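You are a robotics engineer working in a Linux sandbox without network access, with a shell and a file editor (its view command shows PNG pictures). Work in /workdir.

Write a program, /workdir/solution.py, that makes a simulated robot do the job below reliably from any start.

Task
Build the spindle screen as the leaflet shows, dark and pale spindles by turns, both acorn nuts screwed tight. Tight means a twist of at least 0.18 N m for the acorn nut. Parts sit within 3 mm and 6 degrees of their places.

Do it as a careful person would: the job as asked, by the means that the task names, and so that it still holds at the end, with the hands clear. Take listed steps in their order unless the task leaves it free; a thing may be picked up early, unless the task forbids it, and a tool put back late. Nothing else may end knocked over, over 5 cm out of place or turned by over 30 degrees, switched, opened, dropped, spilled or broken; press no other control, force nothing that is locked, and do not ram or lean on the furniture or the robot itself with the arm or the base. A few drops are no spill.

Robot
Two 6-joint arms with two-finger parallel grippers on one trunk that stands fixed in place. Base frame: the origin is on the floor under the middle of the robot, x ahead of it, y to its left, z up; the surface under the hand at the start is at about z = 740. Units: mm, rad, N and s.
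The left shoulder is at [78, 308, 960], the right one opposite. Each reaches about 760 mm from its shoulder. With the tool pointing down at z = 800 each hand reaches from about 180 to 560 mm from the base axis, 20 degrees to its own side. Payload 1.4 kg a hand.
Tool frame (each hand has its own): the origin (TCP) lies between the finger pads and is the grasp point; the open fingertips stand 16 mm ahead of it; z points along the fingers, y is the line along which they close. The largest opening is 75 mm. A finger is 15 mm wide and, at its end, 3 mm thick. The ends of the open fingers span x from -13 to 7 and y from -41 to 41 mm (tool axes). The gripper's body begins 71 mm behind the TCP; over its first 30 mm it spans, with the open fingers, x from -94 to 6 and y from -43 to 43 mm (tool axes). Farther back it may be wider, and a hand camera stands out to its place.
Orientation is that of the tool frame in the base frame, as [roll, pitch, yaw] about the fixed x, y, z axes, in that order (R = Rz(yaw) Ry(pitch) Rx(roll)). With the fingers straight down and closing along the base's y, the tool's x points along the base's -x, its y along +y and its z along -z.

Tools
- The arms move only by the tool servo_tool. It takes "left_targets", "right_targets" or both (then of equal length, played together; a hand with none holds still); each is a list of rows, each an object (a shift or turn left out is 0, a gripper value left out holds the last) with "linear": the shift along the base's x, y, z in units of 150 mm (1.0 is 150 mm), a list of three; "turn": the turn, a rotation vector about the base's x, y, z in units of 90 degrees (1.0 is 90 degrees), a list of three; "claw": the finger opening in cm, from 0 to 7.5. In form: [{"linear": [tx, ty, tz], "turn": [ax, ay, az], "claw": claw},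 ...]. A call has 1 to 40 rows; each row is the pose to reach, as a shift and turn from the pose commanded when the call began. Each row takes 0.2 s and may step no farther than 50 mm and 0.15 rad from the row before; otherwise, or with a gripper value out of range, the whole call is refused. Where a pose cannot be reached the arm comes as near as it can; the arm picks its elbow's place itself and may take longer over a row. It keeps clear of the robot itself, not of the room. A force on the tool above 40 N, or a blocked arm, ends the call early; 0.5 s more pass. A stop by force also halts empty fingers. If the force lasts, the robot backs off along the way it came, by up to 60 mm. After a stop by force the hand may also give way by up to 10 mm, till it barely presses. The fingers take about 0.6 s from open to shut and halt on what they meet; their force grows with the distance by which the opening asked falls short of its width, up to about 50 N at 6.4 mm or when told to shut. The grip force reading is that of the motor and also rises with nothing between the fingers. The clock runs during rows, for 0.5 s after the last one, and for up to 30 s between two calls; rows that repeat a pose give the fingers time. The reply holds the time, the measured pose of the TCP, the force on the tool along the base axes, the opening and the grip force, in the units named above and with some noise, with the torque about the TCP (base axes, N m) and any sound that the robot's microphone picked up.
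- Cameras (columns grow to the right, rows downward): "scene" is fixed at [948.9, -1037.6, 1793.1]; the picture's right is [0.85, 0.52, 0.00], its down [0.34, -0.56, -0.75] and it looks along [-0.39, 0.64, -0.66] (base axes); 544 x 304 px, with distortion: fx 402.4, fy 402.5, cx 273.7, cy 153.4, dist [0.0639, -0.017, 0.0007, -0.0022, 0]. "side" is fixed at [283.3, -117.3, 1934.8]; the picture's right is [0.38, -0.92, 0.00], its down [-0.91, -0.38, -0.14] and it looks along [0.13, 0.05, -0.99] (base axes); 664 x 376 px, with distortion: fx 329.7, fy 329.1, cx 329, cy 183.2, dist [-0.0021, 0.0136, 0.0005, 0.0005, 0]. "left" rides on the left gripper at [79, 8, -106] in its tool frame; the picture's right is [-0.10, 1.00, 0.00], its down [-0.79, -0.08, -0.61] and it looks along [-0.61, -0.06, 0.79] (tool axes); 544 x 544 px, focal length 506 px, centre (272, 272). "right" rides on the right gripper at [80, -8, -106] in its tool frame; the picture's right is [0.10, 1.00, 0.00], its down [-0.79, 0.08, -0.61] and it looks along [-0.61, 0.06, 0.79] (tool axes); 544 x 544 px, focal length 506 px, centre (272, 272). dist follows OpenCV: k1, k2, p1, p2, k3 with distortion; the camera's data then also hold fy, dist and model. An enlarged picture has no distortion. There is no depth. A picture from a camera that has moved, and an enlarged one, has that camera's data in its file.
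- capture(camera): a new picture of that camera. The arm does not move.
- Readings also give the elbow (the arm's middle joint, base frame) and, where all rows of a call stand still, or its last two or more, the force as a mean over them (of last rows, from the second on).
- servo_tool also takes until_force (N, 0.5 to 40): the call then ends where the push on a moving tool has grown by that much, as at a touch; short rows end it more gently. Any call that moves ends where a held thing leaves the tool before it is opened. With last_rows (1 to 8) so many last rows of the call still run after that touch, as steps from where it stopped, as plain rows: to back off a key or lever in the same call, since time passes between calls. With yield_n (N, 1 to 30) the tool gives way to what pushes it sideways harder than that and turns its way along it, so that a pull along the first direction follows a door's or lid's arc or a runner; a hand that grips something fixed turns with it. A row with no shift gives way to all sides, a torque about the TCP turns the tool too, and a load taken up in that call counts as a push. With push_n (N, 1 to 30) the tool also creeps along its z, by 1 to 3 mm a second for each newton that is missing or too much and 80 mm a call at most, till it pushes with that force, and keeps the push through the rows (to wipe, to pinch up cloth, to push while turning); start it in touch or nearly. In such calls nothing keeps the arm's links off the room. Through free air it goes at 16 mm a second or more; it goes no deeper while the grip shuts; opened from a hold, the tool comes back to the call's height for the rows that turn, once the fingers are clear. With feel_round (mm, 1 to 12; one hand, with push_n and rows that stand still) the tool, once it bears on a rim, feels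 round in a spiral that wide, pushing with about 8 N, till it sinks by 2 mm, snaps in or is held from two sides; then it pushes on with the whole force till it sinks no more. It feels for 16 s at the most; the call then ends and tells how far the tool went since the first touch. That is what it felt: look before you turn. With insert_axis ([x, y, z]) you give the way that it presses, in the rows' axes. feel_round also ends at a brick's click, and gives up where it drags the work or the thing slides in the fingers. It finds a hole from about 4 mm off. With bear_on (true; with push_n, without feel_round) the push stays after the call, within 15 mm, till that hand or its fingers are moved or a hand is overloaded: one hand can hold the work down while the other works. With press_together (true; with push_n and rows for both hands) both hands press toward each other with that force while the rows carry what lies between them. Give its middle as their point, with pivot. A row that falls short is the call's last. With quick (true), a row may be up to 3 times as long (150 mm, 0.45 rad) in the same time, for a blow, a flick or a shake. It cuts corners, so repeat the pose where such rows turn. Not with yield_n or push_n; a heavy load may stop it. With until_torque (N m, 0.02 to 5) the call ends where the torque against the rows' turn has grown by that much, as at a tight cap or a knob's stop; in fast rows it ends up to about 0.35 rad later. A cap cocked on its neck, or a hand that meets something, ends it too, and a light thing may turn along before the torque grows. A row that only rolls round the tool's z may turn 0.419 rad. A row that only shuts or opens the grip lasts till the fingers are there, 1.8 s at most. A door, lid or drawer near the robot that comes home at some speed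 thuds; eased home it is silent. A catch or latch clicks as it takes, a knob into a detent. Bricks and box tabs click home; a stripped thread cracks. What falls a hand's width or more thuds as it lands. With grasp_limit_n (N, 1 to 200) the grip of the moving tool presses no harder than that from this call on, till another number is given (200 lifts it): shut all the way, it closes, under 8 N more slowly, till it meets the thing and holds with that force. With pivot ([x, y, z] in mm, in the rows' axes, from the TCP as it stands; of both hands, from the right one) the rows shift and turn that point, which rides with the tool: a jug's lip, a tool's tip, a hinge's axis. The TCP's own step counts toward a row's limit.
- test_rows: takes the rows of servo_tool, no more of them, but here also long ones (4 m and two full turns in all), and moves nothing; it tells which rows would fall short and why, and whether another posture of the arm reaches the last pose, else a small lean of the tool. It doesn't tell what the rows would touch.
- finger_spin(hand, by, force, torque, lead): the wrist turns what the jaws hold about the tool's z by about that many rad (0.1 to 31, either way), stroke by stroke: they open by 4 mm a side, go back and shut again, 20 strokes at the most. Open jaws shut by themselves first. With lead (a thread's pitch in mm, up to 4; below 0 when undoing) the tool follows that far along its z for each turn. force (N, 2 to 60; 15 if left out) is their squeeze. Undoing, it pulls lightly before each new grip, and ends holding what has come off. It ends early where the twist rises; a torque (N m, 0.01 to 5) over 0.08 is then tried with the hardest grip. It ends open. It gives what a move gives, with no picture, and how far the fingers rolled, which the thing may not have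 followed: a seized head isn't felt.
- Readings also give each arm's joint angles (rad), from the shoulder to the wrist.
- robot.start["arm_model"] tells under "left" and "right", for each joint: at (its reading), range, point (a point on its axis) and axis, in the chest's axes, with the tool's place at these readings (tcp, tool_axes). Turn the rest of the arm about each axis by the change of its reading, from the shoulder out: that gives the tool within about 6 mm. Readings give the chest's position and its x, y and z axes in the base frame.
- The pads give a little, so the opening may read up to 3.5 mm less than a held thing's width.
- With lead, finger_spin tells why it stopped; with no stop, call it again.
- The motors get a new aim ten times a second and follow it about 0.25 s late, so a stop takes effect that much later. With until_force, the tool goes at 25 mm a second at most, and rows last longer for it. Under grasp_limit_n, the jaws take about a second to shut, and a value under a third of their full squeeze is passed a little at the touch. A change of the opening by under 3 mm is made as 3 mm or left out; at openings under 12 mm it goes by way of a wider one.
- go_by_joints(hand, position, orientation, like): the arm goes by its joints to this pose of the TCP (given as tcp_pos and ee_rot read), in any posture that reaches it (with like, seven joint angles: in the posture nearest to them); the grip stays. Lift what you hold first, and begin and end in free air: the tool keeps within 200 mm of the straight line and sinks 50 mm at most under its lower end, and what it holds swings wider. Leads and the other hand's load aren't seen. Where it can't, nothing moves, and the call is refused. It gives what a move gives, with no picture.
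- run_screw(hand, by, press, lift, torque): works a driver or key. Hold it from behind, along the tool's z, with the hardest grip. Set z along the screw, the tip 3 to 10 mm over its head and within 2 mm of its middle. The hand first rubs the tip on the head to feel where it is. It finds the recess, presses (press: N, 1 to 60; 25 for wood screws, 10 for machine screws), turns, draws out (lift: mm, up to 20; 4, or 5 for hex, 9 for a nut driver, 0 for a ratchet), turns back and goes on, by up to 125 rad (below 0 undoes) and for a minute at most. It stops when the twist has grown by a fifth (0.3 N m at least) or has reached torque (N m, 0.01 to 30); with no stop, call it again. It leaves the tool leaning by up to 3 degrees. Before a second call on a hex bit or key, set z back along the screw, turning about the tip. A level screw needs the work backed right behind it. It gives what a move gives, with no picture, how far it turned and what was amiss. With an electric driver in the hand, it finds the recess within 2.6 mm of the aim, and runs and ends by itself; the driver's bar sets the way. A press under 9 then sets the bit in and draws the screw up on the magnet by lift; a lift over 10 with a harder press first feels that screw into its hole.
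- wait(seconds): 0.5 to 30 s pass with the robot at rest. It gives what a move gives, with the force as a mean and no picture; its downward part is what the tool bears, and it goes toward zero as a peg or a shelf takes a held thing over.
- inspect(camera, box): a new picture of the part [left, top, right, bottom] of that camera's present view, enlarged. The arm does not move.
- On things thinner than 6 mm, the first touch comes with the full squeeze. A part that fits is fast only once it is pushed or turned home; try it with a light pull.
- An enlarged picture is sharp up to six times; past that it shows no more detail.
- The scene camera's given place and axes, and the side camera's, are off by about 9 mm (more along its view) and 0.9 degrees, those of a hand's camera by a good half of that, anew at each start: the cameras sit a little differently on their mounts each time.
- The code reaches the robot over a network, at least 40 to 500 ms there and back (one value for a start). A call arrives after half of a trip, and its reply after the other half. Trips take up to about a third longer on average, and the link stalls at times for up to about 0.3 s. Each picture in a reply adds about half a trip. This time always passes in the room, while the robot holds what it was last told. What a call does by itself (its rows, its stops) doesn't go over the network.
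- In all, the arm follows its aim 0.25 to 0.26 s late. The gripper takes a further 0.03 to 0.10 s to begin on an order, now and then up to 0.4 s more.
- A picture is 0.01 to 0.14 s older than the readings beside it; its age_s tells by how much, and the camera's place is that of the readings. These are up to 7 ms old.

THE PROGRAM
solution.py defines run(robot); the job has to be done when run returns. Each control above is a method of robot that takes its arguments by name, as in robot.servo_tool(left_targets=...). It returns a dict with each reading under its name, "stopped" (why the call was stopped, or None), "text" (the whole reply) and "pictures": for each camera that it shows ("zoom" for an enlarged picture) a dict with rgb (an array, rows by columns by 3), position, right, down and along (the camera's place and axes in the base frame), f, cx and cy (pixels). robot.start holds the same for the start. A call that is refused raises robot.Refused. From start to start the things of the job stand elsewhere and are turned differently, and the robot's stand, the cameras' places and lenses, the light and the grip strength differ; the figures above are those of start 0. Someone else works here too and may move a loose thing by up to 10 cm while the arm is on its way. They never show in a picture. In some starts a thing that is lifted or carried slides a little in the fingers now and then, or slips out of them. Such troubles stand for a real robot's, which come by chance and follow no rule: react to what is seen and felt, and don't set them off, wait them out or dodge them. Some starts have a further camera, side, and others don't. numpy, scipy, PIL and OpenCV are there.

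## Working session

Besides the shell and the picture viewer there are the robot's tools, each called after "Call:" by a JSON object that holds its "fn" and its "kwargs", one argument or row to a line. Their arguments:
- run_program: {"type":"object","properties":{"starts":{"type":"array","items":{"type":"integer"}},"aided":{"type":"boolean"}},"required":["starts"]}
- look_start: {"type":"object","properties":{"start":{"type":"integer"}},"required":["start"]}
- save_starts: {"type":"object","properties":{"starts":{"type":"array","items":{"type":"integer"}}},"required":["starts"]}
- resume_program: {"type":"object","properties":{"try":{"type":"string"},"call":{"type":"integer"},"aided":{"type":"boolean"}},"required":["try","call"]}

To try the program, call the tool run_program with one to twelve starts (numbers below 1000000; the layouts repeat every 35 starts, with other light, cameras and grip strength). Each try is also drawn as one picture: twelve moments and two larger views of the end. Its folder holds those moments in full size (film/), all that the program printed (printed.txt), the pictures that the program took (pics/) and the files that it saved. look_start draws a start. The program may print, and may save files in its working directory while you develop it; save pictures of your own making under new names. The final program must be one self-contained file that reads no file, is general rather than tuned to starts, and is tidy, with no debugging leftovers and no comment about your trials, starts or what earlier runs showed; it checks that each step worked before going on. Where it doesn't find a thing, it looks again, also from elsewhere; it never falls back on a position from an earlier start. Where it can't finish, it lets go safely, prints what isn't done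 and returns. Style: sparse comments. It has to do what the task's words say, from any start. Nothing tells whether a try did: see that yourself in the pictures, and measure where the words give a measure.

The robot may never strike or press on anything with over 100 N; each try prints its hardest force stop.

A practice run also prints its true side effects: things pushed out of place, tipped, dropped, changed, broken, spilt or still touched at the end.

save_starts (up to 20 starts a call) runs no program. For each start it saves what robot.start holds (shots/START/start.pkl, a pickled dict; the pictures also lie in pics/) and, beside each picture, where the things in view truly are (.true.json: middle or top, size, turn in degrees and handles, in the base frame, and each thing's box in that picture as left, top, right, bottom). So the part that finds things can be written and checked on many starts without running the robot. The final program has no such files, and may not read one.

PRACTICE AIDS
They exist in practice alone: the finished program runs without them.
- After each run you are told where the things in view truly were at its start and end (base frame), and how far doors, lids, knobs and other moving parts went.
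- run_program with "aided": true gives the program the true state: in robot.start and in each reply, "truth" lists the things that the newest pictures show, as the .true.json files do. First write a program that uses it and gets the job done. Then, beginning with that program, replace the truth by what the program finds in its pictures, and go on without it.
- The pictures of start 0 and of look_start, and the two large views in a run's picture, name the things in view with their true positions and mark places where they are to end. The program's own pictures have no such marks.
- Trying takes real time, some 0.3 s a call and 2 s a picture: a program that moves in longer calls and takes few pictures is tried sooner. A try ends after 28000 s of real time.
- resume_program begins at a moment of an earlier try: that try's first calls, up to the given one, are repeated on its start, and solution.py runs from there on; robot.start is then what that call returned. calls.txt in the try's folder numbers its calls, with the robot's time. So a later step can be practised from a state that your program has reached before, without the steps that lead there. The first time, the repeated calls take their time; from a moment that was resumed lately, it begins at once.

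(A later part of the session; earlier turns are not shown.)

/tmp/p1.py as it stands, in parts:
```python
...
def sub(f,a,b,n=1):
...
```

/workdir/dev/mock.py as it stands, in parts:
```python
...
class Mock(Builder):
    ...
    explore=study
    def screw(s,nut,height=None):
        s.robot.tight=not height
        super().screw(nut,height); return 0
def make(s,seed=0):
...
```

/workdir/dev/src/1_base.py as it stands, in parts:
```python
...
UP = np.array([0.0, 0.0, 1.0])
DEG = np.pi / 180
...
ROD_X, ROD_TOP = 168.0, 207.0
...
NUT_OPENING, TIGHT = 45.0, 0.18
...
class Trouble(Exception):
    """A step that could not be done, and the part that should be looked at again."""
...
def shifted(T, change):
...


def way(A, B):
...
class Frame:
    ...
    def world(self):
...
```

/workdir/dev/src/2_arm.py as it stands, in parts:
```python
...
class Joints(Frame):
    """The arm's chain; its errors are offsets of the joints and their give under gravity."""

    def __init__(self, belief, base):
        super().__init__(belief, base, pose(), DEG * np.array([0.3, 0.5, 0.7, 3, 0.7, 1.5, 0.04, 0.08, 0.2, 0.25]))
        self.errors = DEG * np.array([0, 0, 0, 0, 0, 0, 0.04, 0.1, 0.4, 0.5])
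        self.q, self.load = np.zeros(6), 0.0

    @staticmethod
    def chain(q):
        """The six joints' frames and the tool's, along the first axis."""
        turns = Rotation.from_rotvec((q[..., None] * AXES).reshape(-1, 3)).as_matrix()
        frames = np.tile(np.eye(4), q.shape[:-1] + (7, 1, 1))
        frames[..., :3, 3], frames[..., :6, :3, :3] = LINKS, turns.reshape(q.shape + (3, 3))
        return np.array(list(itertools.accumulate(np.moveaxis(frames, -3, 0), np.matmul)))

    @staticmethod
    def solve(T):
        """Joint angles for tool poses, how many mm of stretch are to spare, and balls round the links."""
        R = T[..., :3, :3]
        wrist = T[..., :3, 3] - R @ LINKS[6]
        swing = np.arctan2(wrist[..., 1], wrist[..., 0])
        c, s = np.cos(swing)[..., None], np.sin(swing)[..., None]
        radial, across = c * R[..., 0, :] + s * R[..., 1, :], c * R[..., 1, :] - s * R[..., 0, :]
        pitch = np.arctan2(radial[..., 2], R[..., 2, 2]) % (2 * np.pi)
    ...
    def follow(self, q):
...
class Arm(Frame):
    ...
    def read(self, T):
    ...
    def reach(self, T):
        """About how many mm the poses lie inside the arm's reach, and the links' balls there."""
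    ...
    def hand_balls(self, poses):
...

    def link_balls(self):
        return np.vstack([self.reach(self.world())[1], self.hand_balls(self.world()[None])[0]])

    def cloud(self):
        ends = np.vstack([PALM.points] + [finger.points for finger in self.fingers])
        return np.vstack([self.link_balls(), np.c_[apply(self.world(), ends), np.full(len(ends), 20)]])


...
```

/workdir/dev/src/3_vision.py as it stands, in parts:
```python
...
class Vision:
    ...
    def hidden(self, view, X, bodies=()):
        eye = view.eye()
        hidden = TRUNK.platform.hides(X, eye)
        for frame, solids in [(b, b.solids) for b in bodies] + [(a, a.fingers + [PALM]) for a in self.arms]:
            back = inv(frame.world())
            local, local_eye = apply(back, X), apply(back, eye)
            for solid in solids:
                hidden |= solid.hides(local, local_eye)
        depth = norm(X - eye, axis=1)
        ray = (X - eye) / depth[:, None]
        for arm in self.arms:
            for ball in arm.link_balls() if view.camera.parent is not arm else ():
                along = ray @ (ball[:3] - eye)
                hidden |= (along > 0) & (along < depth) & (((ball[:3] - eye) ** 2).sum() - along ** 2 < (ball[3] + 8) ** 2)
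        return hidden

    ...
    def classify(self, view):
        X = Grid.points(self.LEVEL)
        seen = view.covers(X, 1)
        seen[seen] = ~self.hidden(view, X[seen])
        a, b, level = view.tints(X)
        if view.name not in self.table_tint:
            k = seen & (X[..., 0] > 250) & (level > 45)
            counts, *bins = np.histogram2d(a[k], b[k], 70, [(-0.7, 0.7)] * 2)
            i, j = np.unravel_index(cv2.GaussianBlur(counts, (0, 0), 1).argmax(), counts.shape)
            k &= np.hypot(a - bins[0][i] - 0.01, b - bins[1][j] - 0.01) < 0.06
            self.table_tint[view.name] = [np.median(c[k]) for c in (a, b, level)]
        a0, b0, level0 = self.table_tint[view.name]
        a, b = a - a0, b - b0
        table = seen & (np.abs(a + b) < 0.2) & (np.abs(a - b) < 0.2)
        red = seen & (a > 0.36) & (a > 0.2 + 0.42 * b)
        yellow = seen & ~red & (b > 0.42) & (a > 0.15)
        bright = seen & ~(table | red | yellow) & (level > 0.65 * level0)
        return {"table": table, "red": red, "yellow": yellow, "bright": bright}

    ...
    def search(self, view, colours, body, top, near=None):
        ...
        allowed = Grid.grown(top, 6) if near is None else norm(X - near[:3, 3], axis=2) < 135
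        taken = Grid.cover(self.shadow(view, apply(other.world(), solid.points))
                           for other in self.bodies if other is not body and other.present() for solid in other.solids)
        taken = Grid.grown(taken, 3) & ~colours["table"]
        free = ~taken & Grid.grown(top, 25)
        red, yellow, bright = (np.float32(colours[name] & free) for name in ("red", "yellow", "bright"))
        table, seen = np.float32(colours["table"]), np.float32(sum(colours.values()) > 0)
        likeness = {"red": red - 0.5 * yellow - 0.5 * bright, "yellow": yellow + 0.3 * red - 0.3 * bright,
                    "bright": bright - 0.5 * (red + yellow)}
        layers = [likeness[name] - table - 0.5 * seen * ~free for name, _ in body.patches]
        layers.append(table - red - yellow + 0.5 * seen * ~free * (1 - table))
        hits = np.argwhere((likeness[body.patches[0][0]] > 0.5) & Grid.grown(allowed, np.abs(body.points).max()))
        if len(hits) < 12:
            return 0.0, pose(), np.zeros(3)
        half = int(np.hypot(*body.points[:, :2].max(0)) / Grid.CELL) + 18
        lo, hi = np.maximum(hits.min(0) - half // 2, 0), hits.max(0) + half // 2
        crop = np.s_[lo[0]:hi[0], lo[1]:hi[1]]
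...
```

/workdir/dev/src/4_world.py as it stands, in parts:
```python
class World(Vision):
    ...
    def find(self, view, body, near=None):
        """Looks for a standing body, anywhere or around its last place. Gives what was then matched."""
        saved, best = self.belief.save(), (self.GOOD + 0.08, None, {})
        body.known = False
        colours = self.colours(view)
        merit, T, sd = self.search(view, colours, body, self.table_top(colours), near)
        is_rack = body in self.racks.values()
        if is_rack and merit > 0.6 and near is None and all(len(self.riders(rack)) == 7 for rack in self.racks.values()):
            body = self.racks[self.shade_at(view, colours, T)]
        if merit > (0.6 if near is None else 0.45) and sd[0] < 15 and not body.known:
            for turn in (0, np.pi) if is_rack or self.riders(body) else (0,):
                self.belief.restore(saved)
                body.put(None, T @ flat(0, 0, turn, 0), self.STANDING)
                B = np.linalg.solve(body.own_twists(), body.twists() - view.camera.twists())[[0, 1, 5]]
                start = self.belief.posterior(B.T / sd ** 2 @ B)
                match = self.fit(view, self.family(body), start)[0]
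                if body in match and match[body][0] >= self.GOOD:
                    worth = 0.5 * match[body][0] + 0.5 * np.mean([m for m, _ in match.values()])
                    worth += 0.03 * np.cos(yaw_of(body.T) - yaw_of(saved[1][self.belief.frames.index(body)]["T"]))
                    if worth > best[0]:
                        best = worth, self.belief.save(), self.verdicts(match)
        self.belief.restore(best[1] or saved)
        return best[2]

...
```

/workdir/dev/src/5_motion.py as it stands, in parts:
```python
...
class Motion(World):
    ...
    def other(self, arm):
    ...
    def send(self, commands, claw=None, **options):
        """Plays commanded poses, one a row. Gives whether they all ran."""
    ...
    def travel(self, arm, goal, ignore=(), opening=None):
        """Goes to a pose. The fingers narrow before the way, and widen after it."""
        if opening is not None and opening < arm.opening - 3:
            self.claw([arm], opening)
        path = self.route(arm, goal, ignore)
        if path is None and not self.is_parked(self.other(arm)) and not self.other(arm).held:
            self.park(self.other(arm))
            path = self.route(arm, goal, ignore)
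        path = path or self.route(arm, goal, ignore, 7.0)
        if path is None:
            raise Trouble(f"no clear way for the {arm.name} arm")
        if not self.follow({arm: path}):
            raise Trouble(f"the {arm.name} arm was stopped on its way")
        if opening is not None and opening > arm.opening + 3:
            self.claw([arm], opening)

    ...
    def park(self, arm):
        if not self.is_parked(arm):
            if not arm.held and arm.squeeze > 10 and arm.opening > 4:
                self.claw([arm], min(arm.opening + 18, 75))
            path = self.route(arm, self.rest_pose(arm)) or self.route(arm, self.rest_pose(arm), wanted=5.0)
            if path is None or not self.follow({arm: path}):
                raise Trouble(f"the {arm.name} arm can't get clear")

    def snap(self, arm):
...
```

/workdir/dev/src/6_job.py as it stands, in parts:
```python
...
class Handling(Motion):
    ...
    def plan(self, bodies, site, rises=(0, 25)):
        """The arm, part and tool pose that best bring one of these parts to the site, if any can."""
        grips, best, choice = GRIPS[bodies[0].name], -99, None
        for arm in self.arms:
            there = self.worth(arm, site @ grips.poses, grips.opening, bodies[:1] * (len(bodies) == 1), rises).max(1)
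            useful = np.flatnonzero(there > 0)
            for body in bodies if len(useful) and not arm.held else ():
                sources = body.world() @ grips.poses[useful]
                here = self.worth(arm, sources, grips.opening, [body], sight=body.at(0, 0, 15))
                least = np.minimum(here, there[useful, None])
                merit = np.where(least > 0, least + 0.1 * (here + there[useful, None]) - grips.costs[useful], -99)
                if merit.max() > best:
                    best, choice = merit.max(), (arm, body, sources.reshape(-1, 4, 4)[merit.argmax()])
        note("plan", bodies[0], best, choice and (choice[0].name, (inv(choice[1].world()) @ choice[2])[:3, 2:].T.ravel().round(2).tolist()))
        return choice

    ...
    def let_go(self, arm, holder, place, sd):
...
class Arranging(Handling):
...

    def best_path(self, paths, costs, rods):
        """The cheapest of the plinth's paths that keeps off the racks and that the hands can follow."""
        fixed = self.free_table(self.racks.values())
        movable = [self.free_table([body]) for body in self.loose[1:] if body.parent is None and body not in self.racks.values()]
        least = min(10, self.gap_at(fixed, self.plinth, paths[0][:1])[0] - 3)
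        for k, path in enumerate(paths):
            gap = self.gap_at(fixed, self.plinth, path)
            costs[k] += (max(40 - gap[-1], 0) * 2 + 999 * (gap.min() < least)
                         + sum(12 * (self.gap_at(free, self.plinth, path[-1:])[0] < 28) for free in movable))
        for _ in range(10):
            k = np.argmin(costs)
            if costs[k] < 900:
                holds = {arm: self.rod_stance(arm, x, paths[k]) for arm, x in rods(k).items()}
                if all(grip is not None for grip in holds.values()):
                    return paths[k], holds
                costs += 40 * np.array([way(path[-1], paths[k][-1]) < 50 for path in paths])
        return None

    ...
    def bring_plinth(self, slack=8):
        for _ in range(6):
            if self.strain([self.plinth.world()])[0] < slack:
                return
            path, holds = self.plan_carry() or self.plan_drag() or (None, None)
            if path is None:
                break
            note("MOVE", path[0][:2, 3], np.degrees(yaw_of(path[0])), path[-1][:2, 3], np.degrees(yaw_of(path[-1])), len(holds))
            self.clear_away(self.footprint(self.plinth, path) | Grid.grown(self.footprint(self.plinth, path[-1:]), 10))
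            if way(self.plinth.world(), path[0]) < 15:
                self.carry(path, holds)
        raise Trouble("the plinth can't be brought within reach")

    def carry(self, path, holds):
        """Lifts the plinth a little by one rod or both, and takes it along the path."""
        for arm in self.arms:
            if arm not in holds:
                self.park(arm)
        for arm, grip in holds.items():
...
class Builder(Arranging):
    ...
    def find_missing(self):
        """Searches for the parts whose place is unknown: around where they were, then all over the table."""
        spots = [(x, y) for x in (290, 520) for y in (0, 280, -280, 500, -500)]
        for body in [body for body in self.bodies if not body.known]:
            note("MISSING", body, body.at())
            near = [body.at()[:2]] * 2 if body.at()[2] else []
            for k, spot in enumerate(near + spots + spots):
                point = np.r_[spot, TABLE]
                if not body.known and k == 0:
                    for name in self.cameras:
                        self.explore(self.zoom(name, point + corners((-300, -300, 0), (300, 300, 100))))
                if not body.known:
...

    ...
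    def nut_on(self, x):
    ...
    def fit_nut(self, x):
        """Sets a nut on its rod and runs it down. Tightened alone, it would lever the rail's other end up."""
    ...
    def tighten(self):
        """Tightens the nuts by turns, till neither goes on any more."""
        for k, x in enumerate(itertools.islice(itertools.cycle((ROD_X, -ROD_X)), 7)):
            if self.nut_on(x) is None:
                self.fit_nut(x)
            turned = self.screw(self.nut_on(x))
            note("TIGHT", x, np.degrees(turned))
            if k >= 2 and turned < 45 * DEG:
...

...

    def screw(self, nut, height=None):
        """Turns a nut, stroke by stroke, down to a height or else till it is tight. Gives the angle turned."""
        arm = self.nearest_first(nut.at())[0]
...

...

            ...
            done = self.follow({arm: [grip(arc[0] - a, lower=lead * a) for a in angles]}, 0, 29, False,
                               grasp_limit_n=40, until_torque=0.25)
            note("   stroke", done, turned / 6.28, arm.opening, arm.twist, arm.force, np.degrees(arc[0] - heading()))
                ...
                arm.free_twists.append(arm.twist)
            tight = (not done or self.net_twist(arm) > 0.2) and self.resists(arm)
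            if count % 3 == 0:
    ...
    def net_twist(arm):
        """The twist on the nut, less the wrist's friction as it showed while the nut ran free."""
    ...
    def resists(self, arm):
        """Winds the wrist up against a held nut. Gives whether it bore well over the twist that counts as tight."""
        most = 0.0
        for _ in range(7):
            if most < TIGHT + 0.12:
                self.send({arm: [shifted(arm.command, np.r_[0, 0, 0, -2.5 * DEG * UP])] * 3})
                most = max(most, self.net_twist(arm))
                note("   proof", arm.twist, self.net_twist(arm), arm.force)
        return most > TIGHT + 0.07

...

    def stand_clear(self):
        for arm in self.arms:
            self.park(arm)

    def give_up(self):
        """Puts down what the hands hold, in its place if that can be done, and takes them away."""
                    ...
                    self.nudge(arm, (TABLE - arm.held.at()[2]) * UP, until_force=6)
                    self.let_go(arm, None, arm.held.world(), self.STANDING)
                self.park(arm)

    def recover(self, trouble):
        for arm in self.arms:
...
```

```bash
cd /workdir; grep -B8 -A3 "TROUBLE" runs/022_start1076/log.txt | cut -c1-230 | head -30; cat > /tmp/p3.py <<'E'
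exec(open('/tmp/p1.py').read().split("sub('1_base.py'")[0])
J='6_job.py'
sub('3_vision.py','(level > 0.65 * level0)','(level > 0.4 * level0)')
sub('3_vision.py','"bright": bright - 0.5 * (red + yellow)}','"bright": bright + 0.5 * (yellow - red)}')
sub('4_world.py','''        if is_rack and merit > 0.6 and near''','''        # With nothing else to mistake it for, a poorer likeness will do.
        unmistakable = near is not None or body is self.inlaid or sum(not other.known for other in self.loose) == 1
        likely = merit > (0.43 if unmistakable else 0.6) and sd[0] < 15
        if is_rack and likely and near''')
sub('4_world.py','if merit > (0.6 if near is None else 0.45) and sd[0] < 15 and not body.known:','if likely and not body.known:')
sub(J,'spots = [(x, y) for x in (290, 520) for y in (0, 280, -280, 500, -500)]','spots = [(x, y) for x in (290, 520, 200) for y in (0, 280, -280, 500, -500)]')
sub('2_arm.py','''    def link_balls(self):
        return np.vstack([self.reach(self.world())[1], self.hand_balls(self.world()[None])[0]])
''','''    def link_balls(self, T, margin=0.0):
        return np.vstack([self.reach(T)[1] + (0, 0, 0, margin), self.hand_balls(T[None])[0]])
''')
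sub('2_arm.py','''        return np.vstack([self.link_balls(), np.c_''','''        return np.vstack([self.link_balls(self.world(), 28), np.c_''')
sub('3_vision.py','arm.link_balls() if','arm.link_balls(arm.world()) if')
sub('5_motion.py','''        if not self.follow({arm: path}):
            raise Trouble(f"the {arm.name} arm was stopped on its way")
''','''        self.go_along(arm, path)
''')
sub('5_motion.py','''    @staticmethod
    def rest_pose''','''    def go_along(self, arm, path):
        """Follows a path, and backs off along it if stopped."""
        passed = [arm.world()] + path
        if not self.follow({arm: path}):
            k = np.argmin([way(arm.world(), T) for T in passed])
            self.follow({arm: passed[max(k - 6, 0):k + 1][::-1]})
            raise Trouble(f"the {arm.name} arm was stopped on its way")

    @staticmethod
    def rest_pose''')
sub('5_motion.py','''            if path is None or not self.follow({arm: path}):
                raise Trouble(f"the {arm.name} arm can't get clear")
''','''            if path is None:
                raise Trouble(f"the {arm.name} arm can't get clear")
            self.go_along(arm, path)

    def stand_clear(self):
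        """Parks the empty hands; one may have to go before the other can."""
        empty = [arm for arm in self.arms if not arm.held]
        for arm in empty:
            with suppress(Trouble):
                self.park(arm)
        for arm in empty:
            self.park(arm)
''')
sub(J,'''    def stand_clear(self):
        for arm in self.arms:
            self.park(arm)

''','')
sub(J,'''        for arm in self.arms:
            if not arm.held:
                self.park(arm)
        suspect =''','''        self.stand_clear()
        suspect =''')
sub(J,'''                    self.let_go(arm, None, arm.held.world(), self.STANDING)
                self.park(arm)
''','''                    self.let_go(arm, None, arm.held.world(), self.STANDING)
        with suppress(Trouble, self.robot.Refused):
            self.stand_clear()
''')
sub(J,'''                if all(grip is not None for grip in holds.values()):
                    return paths[k], holds
''','''                if all(grip is not None for grip in holds.values()) and self.arms_apart(paths[k], holds):
                    return paths[k], holds
''')
sub(J,'''    def best_path(''','''    @staticmethod
    def arms_apart(path, holds):
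        for T in path if len(holds) == 2 else ():
            a, b = (arm.link_balls(T @ grip) for arm, grip in holds.items())
            if (norm(a[:, None, :3] - b[:, :3], axis=2) - a[:, 3:] - b[:, 3]).min() < 75:
                return False
        return True

    def best_path(''')
# tightening
sub(J,'''        """Tightens the nuts by turns, till neither goes on any more."""
        for k, x in enumerate(itertools.islice(itertools.cycle((ROD_X, -ROD_X)), 7)):
            if self.nut_on(x) is None:
                self.fit_nut(x)
            turned = self.screw(self.nut_on(x))
''','''        """Makes one nut snug, then tightens both by turns till neither goes on any more."""
        for k, x in enumerate(itertools.islice(itertools.cycle((ROD_X, -ROD_X)), 7)):
            if self.nut_on(x) is None:
                self.fit_nut(x)
            turned = self.screw(self.nut_on(x), snug=k == 0)
''')
sub(J,'''    def screw(self, nut, height=None):
        """Turns a nut, stroke by stroke, down to a height or else till it is tight. Gives the angle turned."""''',
'''    def screw(self, nut, height=None, snug=False):
        """Turns a nut, stroke by stroke, down to a height or else till it is snug or tight. Gives the angle turned."""''')
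sub(J,'grasp_limit_n=40, until_torque=0.25)','grasp_limit_n=40, until_torque=0.2 if snug else 0.33)')
sub(J,'tight = (not done or self.net_twist(arm) > 0.2) and self.resists(arm)','tight = (not done or self.net_twist(arm) > 0.28) and (snug or self.resists(arm))')
sub(J,'''        for _ in range(7):
            if most < TIGHT + 0.12:
                self.send({arm: [shifted(arm.command, np.r_[0, 0, 0, -2.5 * DEG * UP])] * 3})''','''        for angle in [4.5] + [2.5] * 12:
            if most < TIGHT + 0.14:
                self.send({arm: [shifted(arm.command, np.r_[0, 0, 0, -angle * DEG * UP])] * 3})''')
sub(J,'return most > TIGHT + 0.07','return most > TIGHT + 0.11')
E
python /tmp/p3.py; sed -i 's/def screw(s,nut,height=None):/def screw(s,nut,height=None,snug=False):/; s/super().screw(nut,height)/super().screw(nut,height,snug)/' dev/mock.py; sh dev/build.sh; (python dev/mock.py 16 15 1 24 33 | grep -v SCREW & python dev/mock.py 10 32 0 2 4 | grep -v SCREW; wait)
```

```text
[233 432s] seen True 0.40 [-0.1  0.2  0. ] [-0.  0. -0.]
[235 434s]   pic 56 left study 0.1s jump 0.2 0.1 n 3 bad []
[235 434s] seen True 0.35 [-0.1  0.1  0. ] [-0.   0.  -0.1]
[238 438s] settled 1.16 [-1.1  0.4  0.1] [0.3 0.5 0.9]
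[239 440s] opening 25.70 [ 2.1 -0.8  1.8]
[240 440s]   pic 57 left study 0.4s jump 0.5 0.1 n 3 bad []
[243 444s] lifted [ 0.4 -0.1 23.6] [-0.2 -0.4 -0.2] [ 1.6 -0.9 -3.6] 25.70
[244 446s] !! servo_tool stopped in row 7 (left hand): the held thing left the tool; the commanded pose is now the measured one ["left joints allow a turn about the tool's z of: [1.047, -3.142]", 'stopped in row 7 (left hand): the
[245 448s] TROUBLE Trouble('the pierced rail slipped out of the fingers') 
[247 456s] MISSING pierced rail [276.4 117.8 828.2]
[248 456s]   pic 58 scene explore 1.9s jump 2.1 0.1 n 21 bad []
[249 456s]   pic 59 side explore 0.4s jump 1.9 0.1 n 21 bad []
--
[593 1025s]   pic 127 right study 0.6s jump 0.1 0.2 n 16 bad []
[595 1028s]   pic 128 right study 0.2s jump 0.3 0.1 n 17 bad []
[595 1028s] lies 0 [True, True] [-0.2 -0.4  0.2] [-0.6 -0.   0. ]
[595 1028s] CHECKPOINT 18 595
[595 1028s] ===== 18 the first nut
[595 1028s] plan nut 10.45 ('right', [0.32, 0.56, -0.77, -0.0, 0.0, 21.0])
[598 1033s]   pic 129 right study 1.0s jump 0.5 0.1 n 10 bad []
[598 1033s] seen True 0.61 [-52.3  22.5  -0. ] [0. 0. 0.]
[598 1033s] TROUBLE Trouble('the nut has been moved') 
[600 1042s] plan nut 9.69 ('right', [-0.17, 0.3, -0.94, 0.0, -0.0, 21.0])
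[603 1050s]   pic 130 right study 0.5s jump 0.7 0.2 n 6 bad []
[603 1050s] seen True 0.41 [-0.1 -0.1  0. ] [0. 0. 0.]
start 10 ok calls 634 pics 165 t 1483 cpu 25
     bringing the plint: MOVE [550. -94.] -84.0 [360. -90.] -90.0 2
     bringing the plint: STOW inlaid rail [248. -40.] -90.0 36.0
     bringing the plint: STOW pierced rail [264. 380.] -90.0 39.0
start 32 ok calls 623 pics 160 t 1480 cpu 27
     bringing the plint: MOVE [462. -84.] -94.0 [370. -90.] -90.0 2
     bringing the plint: STOW pierced rail [344. 340.] -90.0 36.0
start 0 ok calls 652 pics 170 t 1517 cpu 24
     bringing the plint: MOVE [ 563. -117.] -86.0 [410. -60.] -90.0 2
     bringing the plint: STOW nut [384. 200.] 0.0 36.0
     bringing the plint: STOW inlaid rail [296. -40.] -90.0 38.0
     bringing the plint: STOW pierced rail [448. 380.] -90.0 39.0
start 2 ok calls 609 pics 160 t 1433 cpu 20
     bringing the plint: MOVE [566.  10.] -96.0 [450.  15.] -90.0 2
     bringing the plint: STOW pierced rail [280.   0.] -90.0 29.0
start 4 ok calls 603 pics 155 t 1442 cpu 21
     bringing the plint: MOVE [444.  98.] -91.0 [450.  45.] -90.0 2
start 16 ok calls 688 pics 176 t 1645 cpu 33
     bringing the plint: MOVE [543.   7.] -172.0 [458.  12.] -176.1 1
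     bringing the plint: MOVE [458.  11.] -176.1 [ 360. -105.] -100.0 2
     bringing the plint: STOW nut [ 464. -180.] 0.0 39.0
     bringing the plint: STOW inlaid rail [ 264. -400.] -66.0 28.8
     the pierced rail: plan pierced rail -99 None
     the pierced rail: STOW nut [312. 360.] 0.0 36.6
     the pierced rail: DRAW left 10 7.2
start 15 ok calls 709 pics 183 t 1626 cpu 31
     bringing the plint: MOVE [605.  77.] 178.0 [437. -79.] -151.1 1
     bringing the plint: STOW nut [ 272. -280.] 0.0 39.0
     bringing the plint: STOW pierced rail [352. 320.] -90.0 36.0
     bringing the plint: STOW inlaid rail [264. 200.] -90.0 37.8
     bringing the plint: MOVE [437. -79.] -151.1 [370. -75.] -90.0 2
     bringing the plint: STOW nut [ 272. -320.] 0.0 37.8
     bringing the plint: STOW pierced rail [352. 360.] 90.0 39.0
start 1 ok calls 670 pics 173 t 1571 cpu 27
     bringing the plint: MOVE [601. -79.] 93.0 [522. -72.] 115.5 1
     bringing the plint: STOW pierced rail [400. 340.] -90.0 42.0
     bringing the plint: MOVE [522. -72.] 115.5 [390.  60.] 95.0 2
     bringing the plint: STOW inlaid rail [288. -60.] -78.0 22.8
     bringing the plint: STOW pierced rail [320. 400.] 66.0 35.0
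start 24 ok calls 651 pics 168 t 1543 cpu 27
     bringing the plint: MOVE [537. 196.] -91.0 [490. 163.] -103.9 1
     bringing the plint: MOVE [490. 163.] -103.9 [380.  75.] -105.0 2
     bringing the plint: STOW inlaid rail [240.  20.] -102.0 37.2
     bringing the plint: STOW pierced rail [ 312. -360.] -90.0 36.6
start 33 ok calls 667 pics 173 t 1549 cpu 27
     bringing the plint: MOVE [627.  -6.] -90.0 [490.   5.] -53.3 1
     bringing the plint: STOW inlaid rail [280.  40.] -90.0 23.0
     bringing the plint: STOW pierced rail [ 360. -240.] -96.0 36.6
     bringing the plint: MOVE [490.   5.] -53.3 [380.  60.] -90.0 2
     bringing the plint: STOW pierced rail [ 344. -380.] -96.0 35.4
```

```bash
cd /workdir; ls; wc -l dev/src/*.py dev/main.py; cat solution.py; df -h . | tail -1
```

```text
dev
pics
runs
shots
solution.py
start0
tools_mont.py
   418 dev/src/1_base.py
   173 dev/src/2_arm.py
   312 dev/src/3_vision.py
   144 dev/src/4_world.py
   257 dev/src/5_motion.py
   774 dev/src/6_job.py
  2078 dev/main.py
  4156 total
import sys; sys.path.insert(0,'/workdir/dev')
from wrap import *
import main as M
def run(robot,resume=None,skip=0):
    w=begin(robot,resume=resume)
    def job():
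        for k,(name,step) in enumerate(w.steps()):
            if k<skip: continue
            note('=====',k,name)
            try: w.persist(step)
            except Trouble as e: note('GAVE UP',name,e); print('GAVE UP',name,e); w.give_up(); return
            checkpoint(w,'%02d'%(k+1))
        print('DONE')
    guarded(job)
/dev/vda        252G   27G   55G  33% /
```

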